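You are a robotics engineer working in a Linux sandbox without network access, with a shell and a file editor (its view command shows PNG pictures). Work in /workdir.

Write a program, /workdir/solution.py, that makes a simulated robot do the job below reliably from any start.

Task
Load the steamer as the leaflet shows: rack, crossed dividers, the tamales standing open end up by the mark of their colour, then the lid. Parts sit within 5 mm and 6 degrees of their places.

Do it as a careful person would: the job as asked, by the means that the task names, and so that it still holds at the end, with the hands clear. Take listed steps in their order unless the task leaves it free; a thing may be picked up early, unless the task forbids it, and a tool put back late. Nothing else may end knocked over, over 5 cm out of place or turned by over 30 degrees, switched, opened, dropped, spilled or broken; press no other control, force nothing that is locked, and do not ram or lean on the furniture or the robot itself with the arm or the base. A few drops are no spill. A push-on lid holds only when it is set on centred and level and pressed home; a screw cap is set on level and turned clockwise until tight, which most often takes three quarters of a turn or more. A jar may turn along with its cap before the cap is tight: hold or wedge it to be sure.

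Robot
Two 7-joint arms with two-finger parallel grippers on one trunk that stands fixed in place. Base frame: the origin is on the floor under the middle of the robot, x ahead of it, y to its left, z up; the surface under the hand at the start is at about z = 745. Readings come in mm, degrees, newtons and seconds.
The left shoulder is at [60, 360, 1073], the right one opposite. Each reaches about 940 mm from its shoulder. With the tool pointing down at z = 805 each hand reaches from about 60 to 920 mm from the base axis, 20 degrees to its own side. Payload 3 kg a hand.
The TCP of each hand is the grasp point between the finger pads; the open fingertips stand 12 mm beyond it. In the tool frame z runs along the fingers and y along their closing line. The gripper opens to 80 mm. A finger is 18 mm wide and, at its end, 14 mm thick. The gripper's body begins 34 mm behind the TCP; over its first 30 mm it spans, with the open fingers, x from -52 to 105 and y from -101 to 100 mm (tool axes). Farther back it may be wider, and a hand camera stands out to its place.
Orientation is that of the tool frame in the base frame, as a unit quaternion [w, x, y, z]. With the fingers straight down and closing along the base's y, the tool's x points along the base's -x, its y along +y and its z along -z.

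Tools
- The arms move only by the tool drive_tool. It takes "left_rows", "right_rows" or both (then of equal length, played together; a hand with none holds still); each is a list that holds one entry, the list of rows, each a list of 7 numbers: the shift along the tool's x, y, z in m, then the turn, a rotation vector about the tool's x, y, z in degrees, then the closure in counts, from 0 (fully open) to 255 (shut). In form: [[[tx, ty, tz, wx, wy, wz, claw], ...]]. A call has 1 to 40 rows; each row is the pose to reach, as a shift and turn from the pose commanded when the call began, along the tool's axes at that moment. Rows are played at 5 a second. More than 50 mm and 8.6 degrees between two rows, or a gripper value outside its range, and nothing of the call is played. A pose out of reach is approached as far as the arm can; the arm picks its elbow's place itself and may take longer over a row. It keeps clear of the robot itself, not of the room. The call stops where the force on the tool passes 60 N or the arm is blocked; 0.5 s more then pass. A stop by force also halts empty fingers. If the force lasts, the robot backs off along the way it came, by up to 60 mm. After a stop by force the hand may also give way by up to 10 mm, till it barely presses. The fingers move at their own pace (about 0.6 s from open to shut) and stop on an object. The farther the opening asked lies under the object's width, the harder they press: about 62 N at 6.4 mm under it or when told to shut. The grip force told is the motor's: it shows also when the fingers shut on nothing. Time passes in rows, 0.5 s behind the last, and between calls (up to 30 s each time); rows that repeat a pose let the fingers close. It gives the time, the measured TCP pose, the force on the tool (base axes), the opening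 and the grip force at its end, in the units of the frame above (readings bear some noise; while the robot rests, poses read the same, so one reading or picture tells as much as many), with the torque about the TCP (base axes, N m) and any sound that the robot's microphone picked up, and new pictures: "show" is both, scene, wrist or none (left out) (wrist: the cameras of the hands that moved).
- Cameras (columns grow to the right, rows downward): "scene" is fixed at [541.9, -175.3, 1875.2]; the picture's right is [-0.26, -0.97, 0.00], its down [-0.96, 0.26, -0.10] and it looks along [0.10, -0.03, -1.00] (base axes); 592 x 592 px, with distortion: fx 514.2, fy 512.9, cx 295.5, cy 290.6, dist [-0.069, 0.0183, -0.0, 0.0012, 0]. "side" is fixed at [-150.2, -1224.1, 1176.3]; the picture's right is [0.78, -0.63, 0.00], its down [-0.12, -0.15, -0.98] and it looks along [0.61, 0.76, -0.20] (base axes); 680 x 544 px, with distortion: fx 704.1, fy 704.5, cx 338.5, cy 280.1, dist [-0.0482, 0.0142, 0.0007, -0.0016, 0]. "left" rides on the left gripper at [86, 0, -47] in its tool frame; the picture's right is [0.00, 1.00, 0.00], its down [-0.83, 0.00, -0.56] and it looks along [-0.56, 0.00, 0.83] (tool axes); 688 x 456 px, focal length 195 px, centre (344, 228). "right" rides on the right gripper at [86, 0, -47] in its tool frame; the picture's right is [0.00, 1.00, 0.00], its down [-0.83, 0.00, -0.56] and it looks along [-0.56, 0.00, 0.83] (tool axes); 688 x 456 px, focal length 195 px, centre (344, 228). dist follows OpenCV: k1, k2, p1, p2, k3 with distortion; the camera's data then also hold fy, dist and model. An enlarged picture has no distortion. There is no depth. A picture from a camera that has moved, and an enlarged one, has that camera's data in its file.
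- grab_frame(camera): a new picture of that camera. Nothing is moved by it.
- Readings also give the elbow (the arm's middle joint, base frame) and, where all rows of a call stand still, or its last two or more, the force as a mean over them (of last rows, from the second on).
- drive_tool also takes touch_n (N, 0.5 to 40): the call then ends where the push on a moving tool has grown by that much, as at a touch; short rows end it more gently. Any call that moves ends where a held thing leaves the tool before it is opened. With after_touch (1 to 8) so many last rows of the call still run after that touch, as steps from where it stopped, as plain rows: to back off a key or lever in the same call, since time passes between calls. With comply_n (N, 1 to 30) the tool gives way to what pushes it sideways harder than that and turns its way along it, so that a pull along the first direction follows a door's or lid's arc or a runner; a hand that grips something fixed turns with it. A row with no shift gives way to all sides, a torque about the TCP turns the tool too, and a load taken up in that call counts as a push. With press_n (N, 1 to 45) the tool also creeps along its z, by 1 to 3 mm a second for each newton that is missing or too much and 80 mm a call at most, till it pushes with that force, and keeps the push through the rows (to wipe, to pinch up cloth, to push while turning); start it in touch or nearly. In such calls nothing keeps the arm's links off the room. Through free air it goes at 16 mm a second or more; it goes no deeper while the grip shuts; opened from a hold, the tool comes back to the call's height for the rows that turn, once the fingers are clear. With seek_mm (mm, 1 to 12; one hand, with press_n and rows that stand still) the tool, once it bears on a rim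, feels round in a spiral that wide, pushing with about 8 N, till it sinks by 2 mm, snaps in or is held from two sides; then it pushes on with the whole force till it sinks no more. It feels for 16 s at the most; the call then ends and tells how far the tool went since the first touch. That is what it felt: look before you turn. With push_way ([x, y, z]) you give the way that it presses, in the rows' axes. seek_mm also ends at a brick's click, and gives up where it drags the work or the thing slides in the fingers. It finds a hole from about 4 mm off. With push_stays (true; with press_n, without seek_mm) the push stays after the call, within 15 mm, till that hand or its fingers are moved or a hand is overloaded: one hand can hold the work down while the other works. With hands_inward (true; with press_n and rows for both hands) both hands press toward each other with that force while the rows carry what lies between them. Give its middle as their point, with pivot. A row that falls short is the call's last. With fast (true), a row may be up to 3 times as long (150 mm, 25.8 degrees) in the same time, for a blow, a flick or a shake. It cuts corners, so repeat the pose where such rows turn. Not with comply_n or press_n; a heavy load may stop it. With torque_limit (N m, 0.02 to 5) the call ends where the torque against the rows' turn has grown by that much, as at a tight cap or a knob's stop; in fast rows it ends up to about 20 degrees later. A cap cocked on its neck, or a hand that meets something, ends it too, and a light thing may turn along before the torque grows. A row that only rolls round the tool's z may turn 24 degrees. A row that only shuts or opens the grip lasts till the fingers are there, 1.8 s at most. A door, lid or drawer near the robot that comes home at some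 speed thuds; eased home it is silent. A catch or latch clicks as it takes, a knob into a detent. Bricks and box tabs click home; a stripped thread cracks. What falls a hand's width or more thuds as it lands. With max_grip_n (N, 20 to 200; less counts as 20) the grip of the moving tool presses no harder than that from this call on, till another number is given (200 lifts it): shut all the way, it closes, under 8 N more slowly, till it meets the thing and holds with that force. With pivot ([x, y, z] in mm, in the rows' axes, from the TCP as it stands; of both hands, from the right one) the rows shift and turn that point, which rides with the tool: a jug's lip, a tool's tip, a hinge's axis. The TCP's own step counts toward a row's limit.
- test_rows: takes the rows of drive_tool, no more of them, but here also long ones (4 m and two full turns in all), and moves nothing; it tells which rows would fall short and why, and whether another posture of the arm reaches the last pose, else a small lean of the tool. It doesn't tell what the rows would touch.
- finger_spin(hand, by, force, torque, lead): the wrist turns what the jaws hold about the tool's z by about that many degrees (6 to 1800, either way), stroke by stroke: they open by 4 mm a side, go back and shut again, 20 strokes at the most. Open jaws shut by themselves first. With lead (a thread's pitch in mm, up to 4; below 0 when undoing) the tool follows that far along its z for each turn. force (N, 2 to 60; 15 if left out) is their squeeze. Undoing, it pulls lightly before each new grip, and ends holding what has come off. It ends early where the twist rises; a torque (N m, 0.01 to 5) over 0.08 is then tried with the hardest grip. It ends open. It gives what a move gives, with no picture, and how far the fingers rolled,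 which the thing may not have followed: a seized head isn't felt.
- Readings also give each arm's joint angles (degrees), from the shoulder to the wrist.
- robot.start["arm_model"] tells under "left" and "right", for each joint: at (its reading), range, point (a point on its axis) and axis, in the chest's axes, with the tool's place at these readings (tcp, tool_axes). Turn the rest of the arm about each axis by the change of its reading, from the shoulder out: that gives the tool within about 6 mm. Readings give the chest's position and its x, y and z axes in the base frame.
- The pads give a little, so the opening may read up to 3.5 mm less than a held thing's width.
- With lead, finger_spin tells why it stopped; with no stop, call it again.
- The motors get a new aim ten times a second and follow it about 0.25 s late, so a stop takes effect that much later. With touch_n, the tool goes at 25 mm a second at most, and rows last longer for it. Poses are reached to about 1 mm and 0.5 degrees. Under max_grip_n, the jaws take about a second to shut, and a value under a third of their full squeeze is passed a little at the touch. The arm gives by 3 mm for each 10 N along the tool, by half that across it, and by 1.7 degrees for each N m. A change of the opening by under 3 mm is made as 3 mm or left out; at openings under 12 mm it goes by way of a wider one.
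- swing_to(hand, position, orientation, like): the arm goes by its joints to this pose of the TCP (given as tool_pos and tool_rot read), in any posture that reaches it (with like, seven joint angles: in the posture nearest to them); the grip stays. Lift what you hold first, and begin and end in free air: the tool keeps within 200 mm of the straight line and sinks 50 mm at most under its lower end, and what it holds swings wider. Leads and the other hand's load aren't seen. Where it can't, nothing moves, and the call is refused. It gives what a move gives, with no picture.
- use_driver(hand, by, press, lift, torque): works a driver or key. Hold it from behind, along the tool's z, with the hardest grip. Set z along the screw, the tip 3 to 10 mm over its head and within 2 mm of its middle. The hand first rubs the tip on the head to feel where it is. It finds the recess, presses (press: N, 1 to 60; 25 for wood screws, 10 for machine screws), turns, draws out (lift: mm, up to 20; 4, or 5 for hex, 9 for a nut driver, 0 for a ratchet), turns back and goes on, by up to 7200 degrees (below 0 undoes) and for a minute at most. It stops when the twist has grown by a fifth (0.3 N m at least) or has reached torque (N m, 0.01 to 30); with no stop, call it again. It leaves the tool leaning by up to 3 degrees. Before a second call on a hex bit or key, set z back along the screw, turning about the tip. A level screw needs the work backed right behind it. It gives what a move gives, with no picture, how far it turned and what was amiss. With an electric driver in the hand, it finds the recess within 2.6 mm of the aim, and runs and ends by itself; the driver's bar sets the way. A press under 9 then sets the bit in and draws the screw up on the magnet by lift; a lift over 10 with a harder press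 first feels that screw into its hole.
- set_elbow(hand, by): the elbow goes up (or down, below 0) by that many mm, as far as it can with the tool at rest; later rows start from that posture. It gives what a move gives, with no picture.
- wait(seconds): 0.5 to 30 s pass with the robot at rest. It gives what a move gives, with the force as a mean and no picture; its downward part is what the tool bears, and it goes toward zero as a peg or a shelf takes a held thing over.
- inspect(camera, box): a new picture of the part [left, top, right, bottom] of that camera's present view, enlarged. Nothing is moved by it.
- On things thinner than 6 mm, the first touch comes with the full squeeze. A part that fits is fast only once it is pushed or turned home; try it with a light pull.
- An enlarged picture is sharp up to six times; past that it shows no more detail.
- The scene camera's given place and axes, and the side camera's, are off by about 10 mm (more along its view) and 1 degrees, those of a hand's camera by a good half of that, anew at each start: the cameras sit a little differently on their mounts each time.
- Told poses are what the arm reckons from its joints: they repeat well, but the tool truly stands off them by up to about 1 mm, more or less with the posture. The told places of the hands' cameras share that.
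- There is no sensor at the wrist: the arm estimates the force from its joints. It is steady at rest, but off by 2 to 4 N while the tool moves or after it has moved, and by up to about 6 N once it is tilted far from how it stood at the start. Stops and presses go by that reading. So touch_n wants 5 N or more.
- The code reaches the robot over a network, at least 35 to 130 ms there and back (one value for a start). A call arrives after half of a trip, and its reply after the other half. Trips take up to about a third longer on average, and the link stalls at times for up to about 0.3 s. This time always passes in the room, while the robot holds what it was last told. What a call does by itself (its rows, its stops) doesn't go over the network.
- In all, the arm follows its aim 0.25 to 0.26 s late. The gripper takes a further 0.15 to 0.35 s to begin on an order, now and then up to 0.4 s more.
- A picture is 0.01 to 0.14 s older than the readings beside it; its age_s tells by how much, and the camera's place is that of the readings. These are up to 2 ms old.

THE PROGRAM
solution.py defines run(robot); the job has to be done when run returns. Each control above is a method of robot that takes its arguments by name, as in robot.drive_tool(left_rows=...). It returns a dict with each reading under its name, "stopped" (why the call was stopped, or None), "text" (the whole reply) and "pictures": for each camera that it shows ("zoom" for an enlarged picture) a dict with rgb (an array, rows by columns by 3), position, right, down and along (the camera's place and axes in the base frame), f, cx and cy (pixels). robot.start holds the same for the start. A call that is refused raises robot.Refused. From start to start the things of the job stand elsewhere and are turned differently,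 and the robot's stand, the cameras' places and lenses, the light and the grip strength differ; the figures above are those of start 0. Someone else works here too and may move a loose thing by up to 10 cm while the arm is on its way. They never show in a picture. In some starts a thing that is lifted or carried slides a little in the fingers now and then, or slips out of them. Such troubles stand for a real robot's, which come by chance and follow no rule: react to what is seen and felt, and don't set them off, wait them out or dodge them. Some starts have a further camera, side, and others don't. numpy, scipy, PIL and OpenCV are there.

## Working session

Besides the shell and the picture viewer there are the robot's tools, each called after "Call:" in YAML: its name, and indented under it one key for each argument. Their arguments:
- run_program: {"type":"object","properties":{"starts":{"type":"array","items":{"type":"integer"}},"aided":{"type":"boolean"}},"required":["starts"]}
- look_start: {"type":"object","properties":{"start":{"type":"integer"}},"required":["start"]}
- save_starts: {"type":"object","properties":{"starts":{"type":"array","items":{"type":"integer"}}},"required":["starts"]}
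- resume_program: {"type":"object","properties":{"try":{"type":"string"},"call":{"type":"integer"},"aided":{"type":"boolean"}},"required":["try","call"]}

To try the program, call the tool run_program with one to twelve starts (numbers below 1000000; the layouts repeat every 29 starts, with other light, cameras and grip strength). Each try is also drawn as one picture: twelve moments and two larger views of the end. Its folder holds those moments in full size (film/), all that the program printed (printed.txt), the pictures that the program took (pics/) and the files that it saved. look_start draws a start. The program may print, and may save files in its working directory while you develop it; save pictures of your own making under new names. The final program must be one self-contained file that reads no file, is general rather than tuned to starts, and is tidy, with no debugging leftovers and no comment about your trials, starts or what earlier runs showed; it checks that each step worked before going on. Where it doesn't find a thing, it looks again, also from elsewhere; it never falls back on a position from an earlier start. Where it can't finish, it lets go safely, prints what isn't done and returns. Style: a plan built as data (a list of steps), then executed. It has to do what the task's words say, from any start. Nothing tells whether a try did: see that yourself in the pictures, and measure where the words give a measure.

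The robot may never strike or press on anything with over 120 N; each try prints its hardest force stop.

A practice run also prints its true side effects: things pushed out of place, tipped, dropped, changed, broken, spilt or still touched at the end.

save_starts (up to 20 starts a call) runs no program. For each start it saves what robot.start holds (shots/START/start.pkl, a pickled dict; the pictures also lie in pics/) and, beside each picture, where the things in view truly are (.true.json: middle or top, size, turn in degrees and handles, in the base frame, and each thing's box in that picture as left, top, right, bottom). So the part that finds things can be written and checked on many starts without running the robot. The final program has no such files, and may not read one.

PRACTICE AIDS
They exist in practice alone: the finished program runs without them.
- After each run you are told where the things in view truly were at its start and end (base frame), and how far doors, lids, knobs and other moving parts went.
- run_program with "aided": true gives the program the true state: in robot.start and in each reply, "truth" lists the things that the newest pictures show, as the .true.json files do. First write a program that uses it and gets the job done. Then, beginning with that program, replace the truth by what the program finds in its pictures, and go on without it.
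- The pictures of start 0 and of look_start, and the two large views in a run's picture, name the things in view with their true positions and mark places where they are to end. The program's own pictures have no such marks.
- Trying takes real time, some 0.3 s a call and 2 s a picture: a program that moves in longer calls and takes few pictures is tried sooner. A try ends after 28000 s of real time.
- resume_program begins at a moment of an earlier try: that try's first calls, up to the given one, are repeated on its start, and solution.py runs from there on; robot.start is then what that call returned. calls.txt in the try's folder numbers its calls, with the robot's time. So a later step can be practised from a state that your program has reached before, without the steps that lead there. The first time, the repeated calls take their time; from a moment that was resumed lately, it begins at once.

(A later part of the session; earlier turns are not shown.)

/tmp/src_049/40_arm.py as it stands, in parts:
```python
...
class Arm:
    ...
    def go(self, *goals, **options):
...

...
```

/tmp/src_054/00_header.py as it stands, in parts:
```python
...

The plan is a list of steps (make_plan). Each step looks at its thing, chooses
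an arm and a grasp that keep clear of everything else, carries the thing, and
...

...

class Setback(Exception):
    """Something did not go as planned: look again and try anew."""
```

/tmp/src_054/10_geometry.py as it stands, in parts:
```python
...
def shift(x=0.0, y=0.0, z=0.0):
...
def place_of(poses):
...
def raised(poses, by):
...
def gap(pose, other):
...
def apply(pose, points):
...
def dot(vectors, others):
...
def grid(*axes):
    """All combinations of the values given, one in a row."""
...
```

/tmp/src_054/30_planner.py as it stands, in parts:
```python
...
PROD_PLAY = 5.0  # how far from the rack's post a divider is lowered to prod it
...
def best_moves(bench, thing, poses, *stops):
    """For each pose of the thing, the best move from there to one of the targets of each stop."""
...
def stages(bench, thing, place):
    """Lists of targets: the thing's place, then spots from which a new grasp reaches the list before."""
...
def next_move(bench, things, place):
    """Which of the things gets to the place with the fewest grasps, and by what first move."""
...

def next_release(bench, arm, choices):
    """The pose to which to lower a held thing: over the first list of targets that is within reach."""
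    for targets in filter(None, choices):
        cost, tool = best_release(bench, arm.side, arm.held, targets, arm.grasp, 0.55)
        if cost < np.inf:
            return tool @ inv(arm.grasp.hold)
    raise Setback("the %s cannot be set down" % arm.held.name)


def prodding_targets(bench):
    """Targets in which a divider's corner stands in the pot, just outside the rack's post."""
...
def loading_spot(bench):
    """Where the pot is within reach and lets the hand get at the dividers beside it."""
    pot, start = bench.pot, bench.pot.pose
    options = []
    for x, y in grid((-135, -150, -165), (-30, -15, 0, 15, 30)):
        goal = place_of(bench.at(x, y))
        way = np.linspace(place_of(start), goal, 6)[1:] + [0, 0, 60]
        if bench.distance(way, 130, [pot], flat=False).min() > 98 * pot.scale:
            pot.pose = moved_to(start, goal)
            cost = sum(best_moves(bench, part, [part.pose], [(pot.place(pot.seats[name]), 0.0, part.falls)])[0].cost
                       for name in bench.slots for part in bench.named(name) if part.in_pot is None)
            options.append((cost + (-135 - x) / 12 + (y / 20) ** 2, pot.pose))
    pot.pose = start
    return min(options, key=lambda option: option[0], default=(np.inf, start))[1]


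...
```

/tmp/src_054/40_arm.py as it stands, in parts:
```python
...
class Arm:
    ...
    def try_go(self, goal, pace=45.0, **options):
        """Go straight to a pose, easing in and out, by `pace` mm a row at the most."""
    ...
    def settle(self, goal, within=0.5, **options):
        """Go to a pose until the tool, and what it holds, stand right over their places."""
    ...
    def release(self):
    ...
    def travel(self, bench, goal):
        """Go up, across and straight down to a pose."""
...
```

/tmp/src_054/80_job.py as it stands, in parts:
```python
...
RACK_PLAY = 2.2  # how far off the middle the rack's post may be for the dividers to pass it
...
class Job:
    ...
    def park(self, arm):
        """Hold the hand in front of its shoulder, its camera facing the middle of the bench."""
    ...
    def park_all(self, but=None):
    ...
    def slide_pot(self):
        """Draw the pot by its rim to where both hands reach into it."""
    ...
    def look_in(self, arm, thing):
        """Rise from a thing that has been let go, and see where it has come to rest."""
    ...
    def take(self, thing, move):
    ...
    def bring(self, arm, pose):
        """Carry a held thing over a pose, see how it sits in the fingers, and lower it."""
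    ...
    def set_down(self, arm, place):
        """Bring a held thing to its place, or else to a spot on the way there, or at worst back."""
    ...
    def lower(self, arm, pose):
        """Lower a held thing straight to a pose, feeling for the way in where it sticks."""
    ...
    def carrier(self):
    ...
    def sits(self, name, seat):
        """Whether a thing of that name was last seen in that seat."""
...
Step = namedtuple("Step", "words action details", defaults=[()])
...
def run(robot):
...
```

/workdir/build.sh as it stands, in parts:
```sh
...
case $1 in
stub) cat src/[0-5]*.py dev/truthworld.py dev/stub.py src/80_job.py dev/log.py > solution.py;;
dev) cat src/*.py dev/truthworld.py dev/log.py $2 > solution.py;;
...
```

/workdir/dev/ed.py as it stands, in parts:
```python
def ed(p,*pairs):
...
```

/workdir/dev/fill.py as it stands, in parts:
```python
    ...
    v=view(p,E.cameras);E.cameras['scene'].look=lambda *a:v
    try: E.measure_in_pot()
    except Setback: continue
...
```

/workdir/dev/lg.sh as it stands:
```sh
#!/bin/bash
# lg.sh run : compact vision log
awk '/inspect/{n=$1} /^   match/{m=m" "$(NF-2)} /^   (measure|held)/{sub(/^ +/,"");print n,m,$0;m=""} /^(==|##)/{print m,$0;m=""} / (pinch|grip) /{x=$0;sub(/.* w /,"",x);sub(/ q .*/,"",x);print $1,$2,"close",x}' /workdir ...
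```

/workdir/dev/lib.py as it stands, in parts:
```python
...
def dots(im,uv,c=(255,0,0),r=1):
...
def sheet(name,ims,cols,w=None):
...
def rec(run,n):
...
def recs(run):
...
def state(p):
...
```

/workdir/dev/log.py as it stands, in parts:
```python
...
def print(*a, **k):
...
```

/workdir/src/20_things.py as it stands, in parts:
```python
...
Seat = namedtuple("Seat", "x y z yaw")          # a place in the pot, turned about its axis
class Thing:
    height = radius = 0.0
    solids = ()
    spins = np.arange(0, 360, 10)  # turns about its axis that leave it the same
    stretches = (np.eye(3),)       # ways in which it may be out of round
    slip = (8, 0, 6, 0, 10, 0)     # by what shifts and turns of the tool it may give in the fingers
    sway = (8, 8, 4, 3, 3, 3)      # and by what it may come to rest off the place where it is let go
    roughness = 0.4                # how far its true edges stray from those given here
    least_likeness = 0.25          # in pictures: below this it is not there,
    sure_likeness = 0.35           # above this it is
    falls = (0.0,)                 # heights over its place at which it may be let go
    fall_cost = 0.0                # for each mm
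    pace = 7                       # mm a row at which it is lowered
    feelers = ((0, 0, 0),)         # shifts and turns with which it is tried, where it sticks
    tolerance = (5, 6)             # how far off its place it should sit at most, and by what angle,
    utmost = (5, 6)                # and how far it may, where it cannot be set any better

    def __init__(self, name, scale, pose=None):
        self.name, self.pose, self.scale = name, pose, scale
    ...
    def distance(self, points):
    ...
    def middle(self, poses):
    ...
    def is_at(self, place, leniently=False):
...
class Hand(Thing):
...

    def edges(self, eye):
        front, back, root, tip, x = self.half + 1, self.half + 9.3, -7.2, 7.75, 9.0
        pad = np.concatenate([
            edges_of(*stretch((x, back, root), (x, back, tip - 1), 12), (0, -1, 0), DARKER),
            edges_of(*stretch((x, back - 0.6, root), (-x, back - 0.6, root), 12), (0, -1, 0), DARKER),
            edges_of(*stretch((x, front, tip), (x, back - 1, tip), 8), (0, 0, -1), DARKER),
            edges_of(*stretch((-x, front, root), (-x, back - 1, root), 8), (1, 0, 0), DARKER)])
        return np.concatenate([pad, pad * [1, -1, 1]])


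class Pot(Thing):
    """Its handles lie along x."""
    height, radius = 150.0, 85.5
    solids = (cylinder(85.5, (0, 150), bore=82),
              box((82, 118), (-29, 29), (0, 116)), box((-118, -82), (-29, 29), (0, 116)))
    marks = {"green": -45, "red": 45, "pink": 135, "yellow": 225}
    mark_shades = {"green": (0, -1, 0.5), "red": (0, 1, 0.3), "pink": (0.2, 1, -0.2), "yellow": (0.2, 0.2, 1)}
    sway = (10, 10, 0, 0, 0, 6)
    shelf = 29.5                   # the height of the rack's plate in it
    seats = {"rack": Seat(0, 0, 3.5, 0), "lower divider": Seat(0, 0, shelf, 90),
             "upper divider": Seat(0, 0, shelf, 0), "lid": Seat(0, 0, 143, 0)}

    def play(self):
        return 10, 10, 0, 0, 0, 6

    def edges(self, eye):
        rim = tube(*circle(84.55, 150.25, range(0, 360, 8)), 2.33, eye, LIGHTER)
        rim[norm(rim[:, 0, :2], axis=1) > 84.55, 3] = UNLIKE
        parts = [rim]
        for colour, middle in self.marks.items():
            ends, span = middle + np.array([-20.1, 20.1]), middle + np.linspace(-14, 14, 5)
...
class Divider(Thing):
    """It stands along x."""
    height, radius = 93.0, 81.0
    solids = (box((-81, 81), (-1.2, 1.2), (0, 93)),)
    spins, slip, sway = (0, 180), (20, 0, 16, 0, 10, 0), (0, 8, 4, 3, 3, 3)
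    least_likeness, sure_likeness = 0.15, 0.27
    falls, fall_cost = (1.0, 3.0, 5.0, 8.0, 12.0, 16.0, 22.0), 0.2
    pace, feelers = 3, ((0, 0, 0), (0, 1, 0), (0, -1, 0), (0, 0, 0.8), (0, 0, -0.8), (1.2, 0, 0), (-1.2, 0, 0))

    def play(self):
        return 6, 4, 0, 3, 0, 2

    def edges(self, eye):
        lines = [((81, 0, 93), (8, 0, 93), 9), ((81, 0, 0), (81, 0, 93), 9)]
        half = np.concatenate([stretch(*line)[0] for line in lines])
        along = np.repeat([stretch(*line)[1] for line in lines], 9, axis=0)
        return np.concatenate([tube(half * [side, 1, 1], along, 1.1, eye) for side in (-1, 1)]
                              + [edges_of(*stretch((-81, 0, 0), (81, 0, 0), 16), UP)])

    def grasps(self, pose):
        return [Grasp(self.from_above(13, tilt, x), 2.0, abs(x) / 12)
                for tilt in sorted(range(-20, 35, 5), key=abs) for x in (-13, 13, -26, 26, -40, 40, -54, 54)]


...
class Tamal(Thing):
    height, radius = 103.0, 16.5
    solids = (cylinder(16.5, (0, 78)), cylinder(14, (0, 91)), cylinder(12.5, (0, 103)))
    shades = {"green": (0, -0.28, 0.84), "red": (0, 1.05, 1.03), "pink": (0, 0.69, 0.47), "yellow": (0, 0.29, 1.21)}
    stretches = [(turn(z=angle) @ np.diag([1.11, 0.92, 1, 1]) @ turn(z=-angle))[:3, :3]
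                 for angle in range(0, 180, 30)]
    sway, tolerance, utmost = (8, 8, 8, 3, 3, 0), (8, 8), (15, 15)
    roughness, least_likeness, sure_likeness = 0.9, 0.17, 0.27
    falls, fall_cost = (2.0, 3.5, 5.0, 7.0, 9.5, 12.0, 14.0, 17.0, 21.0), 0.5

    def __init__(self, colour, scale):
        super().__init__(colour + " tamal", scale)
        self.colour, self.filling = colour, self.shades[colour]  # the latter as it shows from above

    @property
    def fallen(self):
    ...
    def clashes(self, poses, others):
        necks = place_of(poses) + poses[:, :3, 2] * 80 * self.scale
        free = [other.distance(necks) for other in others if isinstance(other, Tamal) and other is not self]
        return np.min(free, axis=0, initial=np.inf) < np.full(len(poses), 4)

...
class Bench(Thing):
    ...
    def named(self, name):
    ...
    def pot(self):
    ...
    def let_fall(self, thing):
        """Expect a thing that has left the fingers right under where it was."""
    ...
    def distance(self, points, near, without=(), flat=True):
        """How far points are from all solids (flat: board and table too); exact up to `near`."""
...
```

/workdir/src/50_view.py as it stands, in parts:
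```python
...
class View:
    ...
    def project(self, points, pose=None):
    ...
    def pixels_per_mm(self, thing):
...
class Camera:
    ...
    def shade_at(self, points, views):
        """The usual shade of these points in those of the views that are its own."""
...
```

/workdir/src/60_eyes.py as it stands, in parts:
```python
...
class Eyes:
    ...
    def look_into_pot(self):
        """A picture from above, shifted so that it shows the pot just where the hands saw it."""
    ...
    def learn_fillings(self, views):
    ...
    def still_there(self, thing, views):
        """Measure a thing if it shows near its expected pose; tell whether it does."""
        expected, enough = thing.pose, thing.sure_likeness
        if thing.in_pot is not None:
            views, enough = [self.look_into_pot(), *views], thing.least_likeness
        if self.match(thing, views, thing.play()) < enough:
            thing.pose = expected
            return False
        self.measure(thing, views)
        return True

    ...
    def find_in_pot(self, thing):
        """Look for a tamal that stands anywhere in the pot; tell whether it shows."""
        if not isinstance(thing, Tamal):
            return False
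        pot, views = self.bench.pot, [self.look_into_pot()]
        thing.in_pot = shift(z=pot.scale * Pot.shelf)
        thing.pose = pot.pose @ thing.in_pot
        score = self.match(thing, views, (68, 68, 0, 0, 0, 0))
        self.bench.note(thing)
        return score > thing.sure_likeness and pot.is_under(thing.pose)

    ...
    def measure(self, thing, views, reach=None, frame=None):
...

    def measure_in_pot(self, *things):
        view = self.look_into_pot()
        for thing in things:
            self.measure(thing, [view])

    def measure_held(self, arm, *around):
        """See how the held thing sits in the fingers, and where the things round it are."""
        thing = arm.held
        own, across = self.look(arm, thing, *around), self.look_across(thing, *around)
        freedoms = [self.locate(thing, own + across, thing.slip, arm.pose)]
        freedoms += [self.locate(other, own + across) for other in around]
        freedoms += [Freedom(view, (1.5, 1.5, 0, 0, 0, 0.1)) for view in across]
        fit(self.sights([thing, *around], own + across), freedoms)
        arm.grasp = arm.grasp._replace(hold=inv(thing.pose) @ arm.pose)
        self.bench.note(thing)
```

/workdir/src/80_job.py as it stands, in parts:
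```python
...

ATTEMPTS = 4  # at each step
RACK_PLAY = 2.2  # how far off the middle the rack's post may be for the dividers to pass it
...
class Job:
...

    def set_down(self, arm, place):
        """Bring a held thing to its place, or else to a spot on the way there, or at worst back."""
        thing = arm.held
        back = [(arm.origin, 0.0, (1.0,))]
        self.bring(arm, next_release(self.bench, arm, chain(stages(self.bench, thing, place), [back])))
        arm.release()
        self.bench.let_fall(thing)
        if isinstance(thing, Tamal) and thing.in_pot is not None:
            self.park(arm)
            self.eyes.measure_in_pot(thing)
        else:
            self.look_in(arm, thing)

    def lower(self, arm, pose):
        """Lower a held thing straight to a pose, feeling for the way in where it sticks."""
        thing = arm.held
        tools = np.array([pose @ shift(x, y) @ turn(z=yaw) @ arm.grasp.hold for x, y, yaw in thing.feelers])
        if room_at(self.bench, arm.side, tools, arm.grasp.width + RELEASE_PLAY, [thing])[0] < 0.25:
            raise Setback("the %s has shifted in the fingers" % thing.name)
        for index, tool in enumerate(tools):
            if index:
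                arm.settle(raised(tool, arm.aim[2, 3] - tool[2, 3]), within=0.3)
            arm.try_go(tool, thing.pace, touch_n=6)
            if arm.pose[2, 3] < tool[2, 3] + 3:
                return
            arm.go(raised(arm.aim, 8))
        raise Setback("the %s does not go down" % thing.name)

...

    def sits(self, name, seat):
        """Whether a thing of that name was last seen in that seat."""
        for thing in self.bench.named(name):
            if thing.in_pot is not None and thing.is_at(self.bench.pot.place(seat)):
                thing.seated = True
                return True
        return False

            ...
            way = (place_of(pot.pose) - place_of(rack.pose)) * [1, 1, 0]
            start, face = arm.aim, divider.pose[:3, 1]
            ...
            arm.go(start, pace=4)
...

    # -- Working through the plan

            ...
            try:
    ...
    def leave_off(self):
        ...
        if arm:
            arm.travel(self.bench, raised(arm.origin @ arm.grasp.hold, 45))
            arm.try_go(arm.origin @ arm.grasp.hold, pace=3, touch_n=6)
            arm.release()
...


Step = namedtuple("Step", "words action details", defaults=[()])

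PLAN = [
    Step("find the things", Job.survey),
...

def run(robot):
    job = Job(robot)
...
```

```bash
cd /workdir && export OMP_NUM_THREADS=1 && cat > /tmp/e.py <<'E'
import sys;sys.path.insert(0,'dev')
from ed import ed
ed('src/00_header.py','(make_plan)','(PLAN)')
ed('src/20_things.py',
'''    sure_likeness = 0.35           # above this it is
''','''    sure_likeness = 0.35           # above this it is,
    likeness_in_pot = 0.25         # or above this, where the pot hides much of it
''',
'least_likeness, sure_likeness = 0.15, 0.27','least_likeness, sure_likeness, likeness_in_pot = 0.15, 0.27, 0.15',
'roughness, least_likeness, sure_likeness = 0.9, 0.17, 0.27','roughness, least_likeness, sure_likeness, likeness_in_pot = 0.9, 0.17, 0.27, 0.35',
('        necks = place_of','    def edges(self, eye):\n        eye = eye @'),'''        cores = np.concatenate([self.middle(poses), place_of(poses) + poses[:, :3, 2] * 85 * self.scale])
        free = [other.distance(cores) for other in others if isinstance(other, Tamal) and other is not self]
        return np.reshape(free, (-1, len(poses))).min(axis=0, initial=np.inf) < 4

''')
ed('src/60_eyes.py','views, enough = [self.look_into_pot(), *views], thing.least_likeness','views, enough = [self.look_into_pot(), *views], thing.likeness_in_pot',
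'score > thing.sure_likeness and pot','score > thing.likeness_in_pot and pot')
ed('src/30_planner.py','grid((-135, -150, -165), (-30','grid((-135, -150), (-30','(-135 - x) / 12','(-135 - x) / 3',
'''def next_release(bench, arm, choices):
    """The pose to which to lower a held thing: over the first list of targets that is within reach."""''','''def next_release(bench, arm, choices):
    """The pose to which to lower a held thing: over the first list of targets within reach, if any."""''',
'''    raise Setback("the %s cannot be set down" % arm.held.name)
''','''    return None
''')
ed('src/80_job.py','ATTEMPTS = 4','ATTEMPTS = 5',
('    def set_down(self, arm, place):','    def lower('),'''    def set_down(self, arm, choices=()):
        """Bring a held thing to the first list of targets that it can reach, or at worst back."""
        thing = arm.held
        pose = next_release(self.bench, arm, chain(choices, [[(arm.origin, 0.0, (1.0, 3.0, 6.0))]]))
        if pose is None:
            raise Setback("the %s cannot be set down" % thing.name)
        self.bring(arm, pose)
        arm.release()
        self.bench.let_fall(thing)
        if isinstance(thing, Tamal) and thing.in_pot is not None:
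            self.check_pot(thing.name)
        else:
            self.look_in(arm, thing)

    def check_pot(self, *names):
        """See from above how the things of these names stand in the pot."""
        self.park_all()
        view = self.eyes.look_into_pot()
        for thing in self.bench.things:
            if thing.name in names and thing.in_pot is not None:
                self.eyes.measure(thing, [view])

''',
('    def sits(self','    # -- Working through'),'''    def vacancies(self, name, seats):
        """The places of those seats in which no thing of that name was last seen."""
        places = [self.bench.pot.place(seat) for seat in seats]
        for thing in self.bench.named(name):
            leniently = thing.seated or self.attempt > 1
            rest = [place for place in places if thing.in_pot is None or not thing.is_at(place, leniently)]
            thing.seated, places = len(rest) < len(places), rest
        return places

    # -- The steps

    def load(self, name, *seats):
        """Fill seats in the pot with things of that name, taking them anew where needed."""
        bench = self.bench
        for _ in range(3 + 2 * len(seats)):
            if not self.vacancies(name, seats):
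                return
            if not self.carrier() and gap(bench.pot.pose, self.spot) > 15:
                self.slide_pot()
            place = self.vacancies(name, seats)[0]
            loose = [thing for thing in bench.named(name) if not thing.seated]
            askew = [thing for thing in loose if thing.in_pot is not None]
            arm = self.carrier() or self.take(*next_move(bench, askew or loose, place))
            self.set_down(arm, stages(bench, arm.held, place))
        raise Setback("the %s does not stay in its place" % name)

    def load_over_rack(self, name, seat):
        """Put in the first divider, once the rack's post is where the dividers leave room for it."""
        rack, = self.bench.named("rack")
        for _ in range(5):
            self.check_pot("rack")
            if norm(rack.in_pot[:2, 3]) < RACK_PLAY or not self.vacancies(name, [seat]):
                return self.load(name, seat)
            self.prod(rack, *self.bench.named(name), seat)
        raise Setback("the rack does not come to the middle")

    def prod(self, rack, divider, seat):
        """Push the rack toward the pot's middle with a divider, since no finger gets at it."""
        bench, arm = self.bench, self.carrier()
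        if not arm:
            onward = [(bench.pot.place(seat), 0.0, divider.falls)]
            move, = best_moves(bench, divider, [divider.pose], prodding_targets(bench), onward)
            if move.cost == np.inf:
                raise Setback("no grasp brings the divider to the rack")
            arm = self.take(divider, move)
        self.park(arm)
        pose = next_release(bench, arm, [prodding_targets(bench)])
        if pose is None:
            self.set_down(arm)
            return self.slide_pot()
        self.bring(arm, pose)
        way = (place_of(bench.pot.pose) - place_of(rack.pose)) * [1, 1, 0]
        start, face = arm.aim, divider.pose[:3, 1]
        arm.settle(shift(*way + PROD_PLAY * face * np.sign(dot(face, way))) @ start, pace=2, touch_n=10)
        arm.go(start, pace=4)

    def review(self, *loads):
        """Look over things that were put in before, and set right those that have moved."""
        self.check_pot(*(name for name, *_ in loads))
        for load in loads:
            self.load(*load)

''',
('        if arm:\n            arm.travel(self.bench, raised(arm.origin','Step = namedtuple'),'''        if arm:
            with suppress(Setback):
                self.set_down(arm)
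            if arm.held:
                arm.travel(self.bench, raised(arm.origin @ arm.grasp.hold, 45))
                arm.try_go(arm.origin @ arm.grasp.hold, pace=3, touch_n=6)
                arm.release()
            self.park(arm)


''',
('PLAN = [','def run('),'''QUARTERS = [(colour + " tamal", *(Seat(x, y, Pot.shelf, mark - 45) for x, y in Pot.quarter))
            for colour, mark in Pot.marks.items()]

PLAN = [
    Step("find the things", Job.survey),
    Step("slide the pot within reach", Job.slide_pot),
    Step("put in the rack", Job.load, ("rack", Pot.seats["rack"])),
    Step("put in the lower divider", Job.load_over_rack, ("lower divider", Pot.seats["lower divider"])),
    Step("cross it with the upper divider", Job.load, ("upper divider", Pot.seats["upper divider"])),
    *(Step("stand each %s by its mark" % quarter[0], Job.load, quarter) for quarter in QUARTERS),
    Step("see that all tamales stand", Job.review, QUARTERS),
    Step("put on the lid", Job.load, ("lid", Pot.seats["lid"])),
    Step("clear the hands", Job.withdraw),
]


''')
ed('src/20_things.py','''"lid": Seat(0, 0, 143, 0)}
''','''"lid": Seat(0, 0, 143, 0)}
    quarter = ((20.5, 60.5), (60.5, 20.5), (25.8, 25.8))  # where tamales stand between two dividers
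''')
ed('src/60_eyes.py',('    def measure_in_pot(self','    def measure_held'),'')
ed('dev/fill.py','E.measure_in_pot()','E.look_into_pot()')
E
python3 /tmp/e.py; ./build.sh dev
```

```text
1798 solution.py
```

Call:
run_program:
  starts: [201,202,203,204,205,206,207,208]
  aided: true

```text
start 201: the simulator could not run this start; take another

start 202: the program ran to its end; ended at 1181 s after 626 calls; force stops 0; side effects: none; picture: runs/055_start202/film.png
truly, at the start (base frame, mm): steamer pot middle [735.0, -138.0, 822.0], turned -97.0 degrees; steamer rack middle [839.0, 110.0, 773.0], turned -97.0 degrees; lower divider middle [820.0, -12.0, 793.0], turned -7.0 degrees; upper divider middle [789.0, -277.0, 793.0], turned -7.0 degrees; green tamal middle [594.0, -518.0, 789.0], turned 178.0 degrees; green tamal middle [590.0, -300.0, 798.0], turned -97.0 degrees; green tamal middle [704.0, 114.0, 798.0], turned -97.0 degrees; red tamal middle [647.0, -375.0, 798.0], turned -97.0 degrees; red tamal middle [697.0, 47.0, 798.0], turned -97.0 degrees; red tamal middle [647.0, 189.0, 798.0], turned -97.0 degrees; pink tamal middle [655.0, -308.0, 798.0], turned -97.0 degrees; pink tamal middle [794.0, 269.0, 774.0], turned -68.0 degrees; pink tamal middle [639.0, 121.0, 798.0], turned -97.0 degrees; yellow tamal middle [671.0, -536.0, 789.0], turned -135.0 degrees; yellow tamal middle [582.0, -368.0, 798.0], turned -97.0 degrees; yellow tamal middle [631.0, 54.0, 798.0], turned -97.0 degrees
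truly, at the end (base frame, mm): steamer pot middle [666.0, -157.0, 822.0], turned -95.0 degrees; steamer rack middle [667.0, -156.0, 776.0], turned -94.0 degrees; lower divider middle [667.0, -157.0, 823.0], turned -95.0 degrees; upper divider middle [666.0, -157.0, 823.0], turned -5.0 degrees; green tamal middle [726.0, -182.0, 828.0], turned -117.0 degrees; green tamal middle [681.0, -218.0, 828.0], turned -82.0 degrees; green tamal middle [691.0, -185.0, 828.0], turned -91.0 degrees; red tamal middle [691.0, -97.0, 828.0], turned -2.0 degrees; red tamal middle [726.0, -142.0, 828.0], turned 90.0 degrees; red tamal middle [694.0, -131.0, 828.0], turned 149.0 degrees; pink tamal middle [652.0, -96.0, 828.0], turned 139.0 degrees; pink tamal middle [794.0, 269.0, 774.0], turned -68.0 degrees; pink tamal middle [609.0, -133.0, 828.0], turned -32.0 degrees; yellow tamal middle [671.0, -536.0, 789.0], turned -135.0 degrees; yellow tamal middle [582.0, -368.0, 798.0], turned -97.0 degrees; yellow tamal middle [631.0, 54.0, 798.0], turned -97.0 degrees
stand each pink tamal by its mark: no grasp brings the pink tamal to its place
stand each pink tamal by its mark: no grasp brings the pink tamal to its place
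stand each pink tamal by its mark: no grasp brings the pink tamal to its place
stand each pink tamal by its mark: no grasp brings the pink tamal to its place
stand each pink tamal by its mark: no grasp brings the pink tamal to its place
Not done: stand each pink tamal by its mark; stand each yellow tamal by its mark; see that all tamales stand; put on the lid; clear the hands

start 203: the simulator could not run this start; take another

start 204: the program ran to its end; ended at 1344 s after 652 calls; force stops 0; side effects: none; picture: runs/055_start204/film.png
truly, at the start (base frame, mm): steamer pot middle [741.0, -203.0, 832.0], turned 88.0 degrees; steamer rack middle [887.0, 56.0, 783.0], turned -95.0 degrees; lower divider middle [871.0, -67.0, 803.0], turned -5.0 degrees; upper divider middle [848.0, -333.0, 803.0], turned -5.0 degrees; green tamal middle [664.0, -525.0, 808.0], turned 92.0 degrees; green tamal middle [649.0, -362.0, 808.0], turned -95.0 degrees; green tamal middle [752.0, 55.0, 808.0], turned -95.0 degrees; red tamal middle [709.0, -435.0, 808.0], turned -95.0 degrees; red tamal middle [746.0, -12.0, 808.0], turned -95.0 degrees; red tamal middle [692.0, 129.0, 808.0], turned -95.0 degrees; pink tamal middle [715.0, -368.0, 808.0], turned -95.0 degrees; pink tamal middle [764.0, 219.0, 784.0], turned -67.0 degrees; pink tamal middle [686.0, 61.0, 808.0], turned -95.0 degrees; yellow tamal middle [715.0, -586.0, 799.0], turned -64.0 degrees; yellow tamal middle [643.0, -430.0, 808.0], turned -95.0 degrees; yellow tamal middle [680.0, -6.0, 808.0], turned -95.0 degrees
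truly, at the end (base frame, mm): steamer pot middle [672.0, -195.0, 832.0], turned 96.0 degrees; steamer rack middle [672.0, -196.0, 786.0], turned -109.0 degrees; lower divider middle [672.0, -194.0, 833.0], turned -84.0 degrees; upper divider middle [672.0, -195.0, 833.0], turned 7.0 degrees; green tamal middle [644.0, -137.0, 838.0], turned -21.0 degrees; green tamal middle [609.0, -182.0, 838.0], turned 31.0 degrees; green tamal middle [642.0, -172.0, 838.0], turned 100.0 degrees; red tamal middle [614.0, -222.0, 838.0], turned -69.0 degrees; red tamal middle [657.0, -256.0, 838.0], turned 142.0 degrees; red tamal middle [649.0, -224.0, 838.0], turned -179.0 degrees; pink tamal middle [702.0, -311.0, 773.0], turned 72.0 degrees; pink tamal middle [764.0, 219.0, 784.0], turned -66.0 degrees; pink tamal middle [734.0, -208.0, 838.0], turned 52.0 degrees; yellow tamal middle [715.0, -586.0, 799.0], turned -64.0 degrees; yellow tamal middle [643.0, -430.0, 808.0], turned -95.0 degrees; yellow tamal middle [680.0, -6.0, 808.0], turned -95.0 degrees
put in the lower divider: no grasp brings the lower divider to its place
put in the lower divider: the pot is not where it should be
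stand each pink tamal by its mark: no grasp brings the pink tamal to its place
  ! 551 right lower bring set_down [ 1.5 -0.1 -1.2] ['stopped in row 10 (right hand): the force on the t']
stand each pink tamal by its mark: the pink tamal does not go down
stand each pink tamal by its mark: the pink tamal has shifted in the fingers
  ! 602 right lower bring set_down [ 1.4  0.1 -1.1] ['stopped in row 7 (right hand): the force on the to']
stand each pink tamal by its mark: the pink tamal does not go down
  ! 629 right lower bring set_down [-0.3 -0.3 -1.6] ['stopped in row 8 (right hand): the force on the to']
stand each pink tamal by its mark: the pink tamal does not go down
Not done: stand each pink tamal by its mark; stand each yellow tamal by its mark; see that all tamales stand; put on the lid; clear the hands
  ! 643 right lower bring set_down [ 0.6 -0.6 -1.5] ['stopped in row 6 (right hand): the force on the to']
  ! 648 right leave_off [ 0.8 -2.1 -1.2] ['stopped in row 16 (right hand): the force on the t']

start 205: the simulator could not run this start; take another

start 206: the simulator could not run this start; take another

start 207: the program ran to its end; ended at 1249 s after 775 calls; force stops 0; side effects: none; picture: runs/055_start207/film.png
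truly, at the start (base frame, mm): steamer pot middle [747.0, -141.0, 837.0], turned -98.0 degrees; steamer rack middle [870.0, 124.0, 789.0], turned -96.0 degrees; lower divider middle [852.0, 4.0, 809.0], turned -6.0 degrees; upper divider middle [824.0, -259.0, 809.0], turned -6.0 degrees; green tamal middle [633.0, -504.0, 805.0], turned -59.0 degrees; green tamal middle [627.0, -284.0, 814.0], turned -96.0 degrees; green tamal middle [737.0, 127.0, 814.0], turned -96.0 degrees; red tamal middle [684.0, -357.0, 814.0], turned -96.0 degrees; red tamal middle [730.0, 60.0, 814.0], turned -96.0 degrees; red tamal middle [679.0, 200.0, 814.0], turned -96.0 degrees; pink tamal middle [692.0, -291.0, 814.0], turned -96.0 degrees; pink tamal middle [770.0, 272.0, 805.0], turned 112.0 degrees; pink tamal middle [672.0, 134.0, 814.0], turned -96.0 degrees; yellow tamal middle [727.0, -515.0, 805.0], turned -155.0 degrees; yellow tamal middle [620.0, -350.0, 814.0], turned -96.0 degrees; yellow tamal middle [665.0, 67.0, 814.0], turned -96.0 degrees
truly, at the end (base frame, mm): steamer pot middle [705.0, -117.0, 837.0], turned -99.0 degrees; steamer rack middle [705.0, -116.0, 793.0], turned -128.0 degrees; lower divider middle [705.0, -115.0, 839.0], turned -99.0 degrees; upper divider middle [705.0, -116.0, 839.0], turned 171.0 degrees; green tamal middle [716.0, -181.0, 844.0], turned 31.0 degrees; green tamal middle [761.0, -147.0, 844.0], turned -55.0 degrees; green tamal middle [726.0, -147.0, 844.0], turned -105.0 degrees; red tamal middle [734.0, -59.0, 844.0], turned -36.0 degrees; red tamal middle [769.0, -105.0, 844.0], turned 55.0 degrees; red tamal middle [735.0, -94.0, 844.0], turned 165.0 degrees; pink tamal middle [696.0, -52.0, 844.0], turned 146.0 degrees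; pink tamal middle [686.0, -84.0, 844.0], turned 73.0 degrees; pink tamal middle [647.0, -86.0, 844.0], turned 45.0 degrees; yellow tamal middle [673.0, -139.0, 844.0], turned 65.0 degrees; yellow tamal middle [676.0, -171.0, 844.0], turned -67.0 degrees; yellow tamal middle [643.0, -128.0, 844.0], turned -56.0 degrees
The steamer is loaded.

start 208: the program ran to its end; ended at 1502 s after 894 calls; force stops 0; side effects: none; picture: runs/055_start208/film.png
truly, at the start (base frame, mm): steamer pot middle [796.0, -179.0, 837.0], turned -96.0 degrees; steamer rack middle [897.0, 72.0, 788.0], turned -96.0 degrees; lower divider middle [880.0, -51.0, 809.0], turned -6.0 degrees; upper divider middle [853.0, -318.0, 809.0], turned -6.0 degrees; green tamal middle [638.0, -526.0, 814.0], turned -162.0 degrees; green tamal middle [653.0, -346.0, 814.0], turned -96.0 degrees; green tamal middle [761.0, 73.0, 814.0], turned -96.0 degrees; red tamal middle [712.0, -420.0, 814.0], turned -96.0 degrees; red tamal middle [754.0, 5.0, 814.0], turned -96.0 degrees; red tamal middle [702.0, 147.0, 814.0], turned -96.0 degrees; pink tamal middle [719.0, -352.0, 814.0], turned -96.0 degrees; pink tamal middle [829.0, 217.0, 804.0], turned 116.0 degrees; pink tamal middle [695.0, 79.0, 814.0], turned -96.0 degrees; yellow tamal middle [706.0, -488.0, 814.0], turned -96.0 degrees; yellow tamal middle [647.0, -414.0, 814.0], turned -96.0 degrees; yellow tamal middle [688.0, 12.0, 814.0], turned -96.0 degrees
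truly, at the end (base frame, mm): steamer pot middle [729.0, -184.0, 837.0], turned -94.0 degrees; steamer rack middle [728.0, -184.0, 792.0], turned -92.0 degrees; lower divider middle [729.0, -183.0, 839.0], turned 86.0 degrees; upper divider middle [730.0, -184.0, 839.0], turned 175.0 degrees; green tamal middle [787.0, -207.0, 844.0], turned -129.0 degrees; green tamal middle [745.0, -245.0, 844.0], turned 171.0 degrees; green tamal middle [751.0, -212.0, 844.0], turned 96.0 degrees; red tamal middle [754.0, -124.0, 844.0], turned -31.0 degrees; red tamal middle [792.0, -168.0, 844.0], turned -112.0 degrees; red tamal middle [756.0, -157.0, 844.0], turned -11.0 degrees; pink tamal middle [713.0, -121.0, 844.0], turned 142.0 degrees; pink tamal middle [704.0, -154.0, 844.0], turned 71.0 degrees; pink tamal middle [668.0, -157.0, 844.0], turned 50.0 degrees; yellow tamal middle [704.0, -243.0, 844.0], turned -39.0 degrees; yellow tamal middle [667.0, -200.0, 844.0], turned -81.0 degrees; yellow tamal middle [700.0, -207.0, 844.0], turned -119.0 degrees
cross it with the upper divider: the upper divider has shifted in the fingers
  ! 191 right lower bring set_down [-0.1 -2.3 -1.3] ['stopped in row 10 (right hand): the force on the t']
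  ! 198 right lower bring set_down [-2.2  0.6  0.3] ['stopped in row 9 (right hand): the force on the to']
  ! 206 right lower bring set_down [ 0.6 -0.4 -2.1] ['stopped in row 10 (right hand): the force on the t']
  ! 214 right lower bring set_down [-0.5  0.5 -1.4] ['stopped in row 10 (right hand): the force on the t']
  ! 220 right lower bring set_down [ 1.5 -2.1 -1.5] ['stopped in row 8 (right hand): the force on the to']
  ! 225 right lower bring set_down [ 1.2  1.1 -1.3] ['stopped in row 16 (right hand): the force on the t']
  ! 233 right lower bring set_down [-2.3  1.6 -1.6] ['stopped in row 10 (right hand): the force on the t']
cross it with the upper divider: the upper divider does not go down
  ! 264 right lower bring set_down [ 3.2  1.6 -3. ] ['stopped in row 13 (right hand): the force on the t']
  ! 272 right lower bring set_down [ 0.9 -1.3 -2.3] ['stopped in row 10 (right hand): the force on the t']
  ! 280 right lower bring set_down [ 1.4 -0.8  0.9] ['stopped in row 10 (right hand): the force on the t']
  ! 288 right lower bring set_down [ 0.5  0.  -0.3] ['stopped in row 10 (right hand): the force on the t']
  ! 295 right lower bring set_down [ 3.9  0.5 -0.3] ['stopped in row 10 (right hand): the force on the t']
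  ! 303 right lower bring set_down [ 0.6  0.4 -0.8] ['stopped in row 9 (right hand): the force on the to']
The steamer is loaded.
```

```bash
cd /workdir; ls runs/055_start201 2>/dev/null | head -5; dev/lg.sh 055_start204 | grep -v close | awk 'NR>20' | cut -c1-170 | grep -v -E "green|red" | tail -n +1 | head -90
```

```text
log.txt
p0003.pkl
p0008.pkl
p0010.pkl
p0012.pkl
45 0.47 m pot [-0. -0.8 -0.9] 0.3/0 yaw -0.2
 == approach rack left 30
53 0.65 m rack [-0.3 0.1 -0.6] 0.1/0
55 0.64 m rack [-0.4 0.2 -0.5] 0.1/0
57 0.64 m rack [-0.4 0.1 -0.5] 0.1/0
67 0.48 0.55 held [-10.9 -0.2 26.9] rack [0.2 0.4 -0.3] 0.5/1 inpot [0.5 0.5 199.8] pot [0.2 -0.3 -0.9] 0.2/0 yaw -0.2
71 0.46 0.57 held [-10.7 -0.4 26.9] rack [0.3 0.8 0.2] 0.6/1 inpot [0.4 0.2 186.3] pot [0.5 -0.2 -0.9] 0.1/0 yaw -0.2
81 0.57 m rack [0.2 0.5 -0.2] 0.2/0 inpot [0.2 0.2 29.9]
84 0.63 0.58 m rack [0.8 0.5 -0.3] 0.2/0 inpot [-0.4 0.2 29.8]
 ## put in the lower: no grasp brings the lower divider to its place
102 0.61 0.61 m pot [-0.6 -0.9 -0.5] 0.2/0 yaw -0.2
102 0.59 0.59 m lid ?
102 0.42 0.42 m lower [0.7 0.3 1.6] 1.3/2 yaw -0.0
102 0.44 0.44 m upper [-0.1 -0.9 2.1] 3.3/2 yaw -0.3
102 0.43 0.43 m pink [-0.5 -0.4 1.4] 0.0/0
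102 0.40 0.40 m yellow [0.6 -0.3 1.4] 0.1/0
102 0.35 0.35 m pink [0.4 -0.3 1.] 0.0/0
102 0.46 0.47 m yellow [0.8 -2.4 0.2] 0.0/0
103 0.19 0.21 0.19 0.62 0.31 0.17 0.42 0.43 0.43 m pink [-0.6 -0.7 1.7] 58.0/60
104 0.21 0.62 0.09 0.35 0.35 m yellow [0.7 -0.7 0.9] 0.0/0
105 0.62 0.56 m rack [-0.2 -0.3 0.1] 0.3/0 inpot [-0.5 0.3 29.8]
 == approach lower right 20
109 0.61 m lower [0.3 0. 1.6] 1.9/2 yaw 0.0
111 0.63 m lower [-0.3 0.1 1.6] 1.9/2 yaw 0.1
113 0.63 m lower [-1.5 0.4 1.6] 1.7/2 yaw 0.1
 0.46 0.04 ## put in the lower: the pot is not where it should be
134 0.03 0.60 0.60 m lid ?
134 0.49 0.49 m upper [0.6 -1.1 2.] 3.2/2 yaw -0.2
134 0.23 0.44 0.44 m yellow [0.1 -0.4 1.5] 0.1/0
134 0.33 0.33 m pink [0.1 -0.5 1.1] 0.0/0
134 0.43 0.43 m yellow [-0.6 0. 0.3] 0.0/0
134 0.46 0.46 m pink [-0.9 -0.6 1.9] 58.9/60
134 0.42 0.42 m yellow [0.2 -0.9 1.] 0.0/0
134 0.03 0.62 0.62 m pot [-0.2 0.1 -0.1] 0.2/0 yaw 0.5
134 0.41 0.41 m pink [-0.8 -0.8 1.4] 0.0/0
135 0.65 0.53 m rack [-0.7 -0.4 0.4] 0.4/0 inpot [-0.5 0.7 29.7]
138 0.45 0.50 held [1.5 -0.4 49.1] lower [0.5 -0.8 1.] 0.4/0 yaw -0.6 inpot [0.7 2.5 220.4] pot [0.6 0.2 -0.2] 0.2/0 yaw 0.5
144 0.42 0.50 held [0.2 -0. 48.4] lower [0.9 0.7 1.2] 0.4/0 yaw 0.0 inpot [1.2 -2. 206.7] pot [1. 0.1 -0.3] 0.2/0 yaw 0.4
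156 0.54 m lower [0.6 -1.1 0.9] 0.6/0 yaw 0.3 inpot [-0.7 -0.7 77.4]
 == approach upper right 3
160 0.48 m upper [0. -0.7 2.] 2.6/2 yaw 0.1
162 0.49 m upper [-0.6 -0.5 2.] 2.7/2 yaw 0.1
164 0.48 m upper [-1. -0.5 2.] 2.7/2 yaw 0.1
171 0.46 0.52 held [-13.5 -0.1 45.9] upper [-0.5 -0.1 1.8] 0.3/0 yaw -0.3 inpot [-1. -0.3 220.1] pot [0. -0.2 -0.2] 0.2/0 yaw 0.5
179 0.47 0.52 held [-13.7 -0.1 46.2] upper [-0.8 -0.3 1.1] 0.3/0 yaw 0.3 inpot [0.1 0.2 206.5] pot [-0.1 -0.1 -0.2] 0.2/0 yaw 0.5
193 0.63 m upper [-0.7 0.1 1.] 0.0/0 yaw -0.3 inpot [-0.4 -0.2 77.4]
 == approach pink right 5
455 0.40 m pink [0.1 -0.2 1.1] 0.0/0
457 0.41 m pink [0.3 -0.2 1.2] 0.0/0
459 0.40 m pink [0.2 -0.3 1.3] 0.1/0
479 0.40 0.49 held [4.6 -0.5 55.6] pink [1.2 -0.3 1.8] 0.2/1 inpot [-58.8 19.3 225.5] pot [-0. -0.5 -0.2] 0.3/0 yaw 0.6
482 0.42 0.48 held [4.5 -0.3 55.6] pink [0.2 -0.3 1.3] 0.4/1 inpot [-59.8 20.6 210.8] pot [0. -0.4 -0.1] 0.2/0 yaw 0.5
489 0.64 0.30 m pink [20.8 5.8 -4.] 24.2/0 inpot [-81.5 16.2 77.5]
 ## stand each pink by its mark: no grasp brings the pink tamal to its place
507 0.61 0.61 m pot [-1.1 -0.2 -0.] 0.3/0 yaw 0.4
507 0.61 0.61 m lid ?
507 0.43 0.43 m pink [-0.6 -0.6 1.6] 0.0/0
507 0.38 0.38 m yellow [0.5 -0.4 1.7] 0.1/0
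508 0.64 0.00 0.43 0.43 m yellow [-0.1 -0.5 0.6] 0.1/0
508 0.44 0.44 m pink [-1.1 -0.5 1.5] 58.0/61
508 0.34 0.34 m yellow [0.5 -1. 1.1] 0.1/0
510 0.64 0.00 0.65 0.31 0.17 0.26 0.26 0.27 m pink [221.5 -74.1 -72.6] 90.3/0
 == approach pink right 5
514 0.34 m pink [-0.1 -1. 1.6] 0.0/0
516 0.36 m pink [0.3 -0.8 1.7] 0.0/0
518 0.35 m pink [0.8 -0.8 1.9] 0.0/0
542 0.37 0.50 held [-4.4 0.4 55.7] pink [1.4 -0.3 1.9] 0.8/1 inpot [-59.1 20.5 225.5] pot [-0.1 -0.2 -0.2] 0.2/0 yaw 0.5
545 0.36 0.50 held [-4.4 0.4 55.5] pink [1.4 -0.4 1.9] 0.3/1 inpot [-60.2 19.8 210.6] pot [0.1 -0.2 -0.3] 0.2/0 yaw 0.5
 ## ! 551 right lower bring set_down [1.5 -0.1 -1.2] ['stopped in row 10 (right hand): the force on the t']
 ## stand each pink by its mark: the pink tamal does not go down
564 0.62 0.62 m pot [-1.2 -0. -0.1] 0.3/0 yaw 0.5
564 0.58 0.58 m lid ?
564 0.44 0.44 m yellow [0. -0.4 1.8] 0.1/0
564 0.25 0.43 0.43 m yellow [-0.7 0.3 0.6] 0.1/0
564 0.45 0.45 m pink [-1.2 -0.8 1.8] 59.4/61
564 0.42 0.41 m yellow [0.2 -0.9 1.1] 0.1/0
565 0.25 0.63 0.31 0.19 0.27 0.27 0.27 m pink [221.5 -88.5 -75.1] 89.3/0
568 0.35 0.50 held [1.4 0.2 54.9] pink [4.3 -0.6 1.6] 3.5/13 inpot [-53.9 17.8 225.1] pot [-0.6 -0.4 -0.2] 0.3/0 yaw 0.5
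573 0.35 0.49 held [5.1 -0. 54.6] pink [0.8 0.6 2.4] 3.1/10 inpot [-57.3 19.4 211.1] pot [-0.6 -0. -0.3] 0.3/0 yaw 0.5
 ## stand each pink by its mark: the pink tamal has shifted in the fingers
589 0.63 0.63 m pot [-1.1 0.1 -0.1] 0.3/0 yaw 0.4
589 0.60 0.60 m lid ?
589 0.42 0.42 m yellow [-0.2 0. 1.9] 0.1/0
589 0.27 0.44 0.44 m yellow [-0.7 0.3 0.6] 0.1/0
589 0.46 0.46 m pink [-1.3 -1.1 2.4] 58.9/61
589 0.39 0.39 m yellow [0.3 -1.1 1.2] 0.1/0
590 0.27 0.65 0.31 0.19 0.26 0.26 0.26 m pink [221. -92.6 -74.4] 89.4/0
593 0.35 0.50 held [8.1 -0.1 55.5] pink [-0.8 -0.6 0.5] 1.6/12 inpot [-61.6 20.7 223.8] pot [0.2 -0.4 0.1] 0.3/0 yaw 0.6
598 0.37 0.49 held [8.6 -0.3 56.] pink [-0.3 -1.1 0.2] 0.6/10 inpot [-61.2 20.6 210.4] pot [0.3 -0. 0.2] 0.3/0 yaw 0.5
 ## ! 602 right lower bring set_down [1.4 0.1 -1.1] ['stopped in row 7 (right hand): the force on the to']
```

```bash
cd /workdir && export OMP_NUM_THREADS=1 && cat > /tmp/a.py <<'E'
import sys;sys.path.insert(0,'dev')
from lib import *
ims=[]
for run in ('055_start204','055_start202','055_start207','055_start208'):
    R=list(recs(run))
    for i,p in enumerate(R):
        if len(p.get('bench',(0,0,[]))[2])==17: break
    E=state(p);V=[view(q,E.cameras) for q in R[i-2:i]];E.learn_fillings(V);F={t.name:t.filling for t in E.bench.things if 'tamal' in t.name}
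    crops=[]
    for t in E.bench.named('pink tamal')+E.bench.named('red tamal')[:1]:
        for v in V:
            c=v.project(apply(t.pose,[0,0,94*t.scale]))
            if np.all(c>0) and np.all(c<v.size):
                im=cv2.resize(cv2.getRectSubPix(v.rgb,(50,50),tuple(c.astype(float))),(150,150),interpolation=cv2.INTER_CUBIC);dots(im,np.array([74.5,74.5]),(0,255,255),2);crops.append(im);break
    p=[q for q in R if q['cam']=='scene' and 'look_into_pot' in q['stack']][-1]
    if '204' in run: p=rec(run,489)
    E=state(p);b=E.bench;v=view(p,E.cameras);E.cameras['scene'].look=lambda *a:v;E.look_into_pot()
    c=v.project(apply(b.pot.pose,[0,0,135]));r=int(95*v.pixels_per_mm(b.pot))
    ims.append(np.vstack([cv2.resize(cv2.getRectSubPix(v.rgb,(2*r,2*r),tuple(c.astype(float))),(300,300)),np.hstack(crops[:2]),np.hstack(crops[2:])]))
    print(run,*[(F[c+' tamal'][1:],(v.camera.shade_at(np.array([apply(t.pose,[0,0,94*t.scale]) for t in b.named(c+' tamal') if t.in_pot is not None]),[v])-v.camera.cast)[1:]) for c in ('red','pink')])
sheet('c7',ims,4)
E
python3 /tmp/a.py 2>&1 | sed 's/array//g'
```

```text
055_start204 (([1.28, 1.44]), ([1.29, 1.43])) (([0.33, 0.57]), ([0.82, 0.49]))
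055_start202 (([1.25, 1.08]), ([1.29, 1.05])) (([0.59, 0.45]), ([0.67, 0.28]))
055_start207 (([1.36, 1.25]), ([1.35, 1.19])) (([0.75, 0.34]), ([0.75, 0.3 ]))
055_start208 (([1.2 , 1.04]), ([1.18, 1.03])) (([0.64, 0.27]), ([0.68, 0.27]))
```

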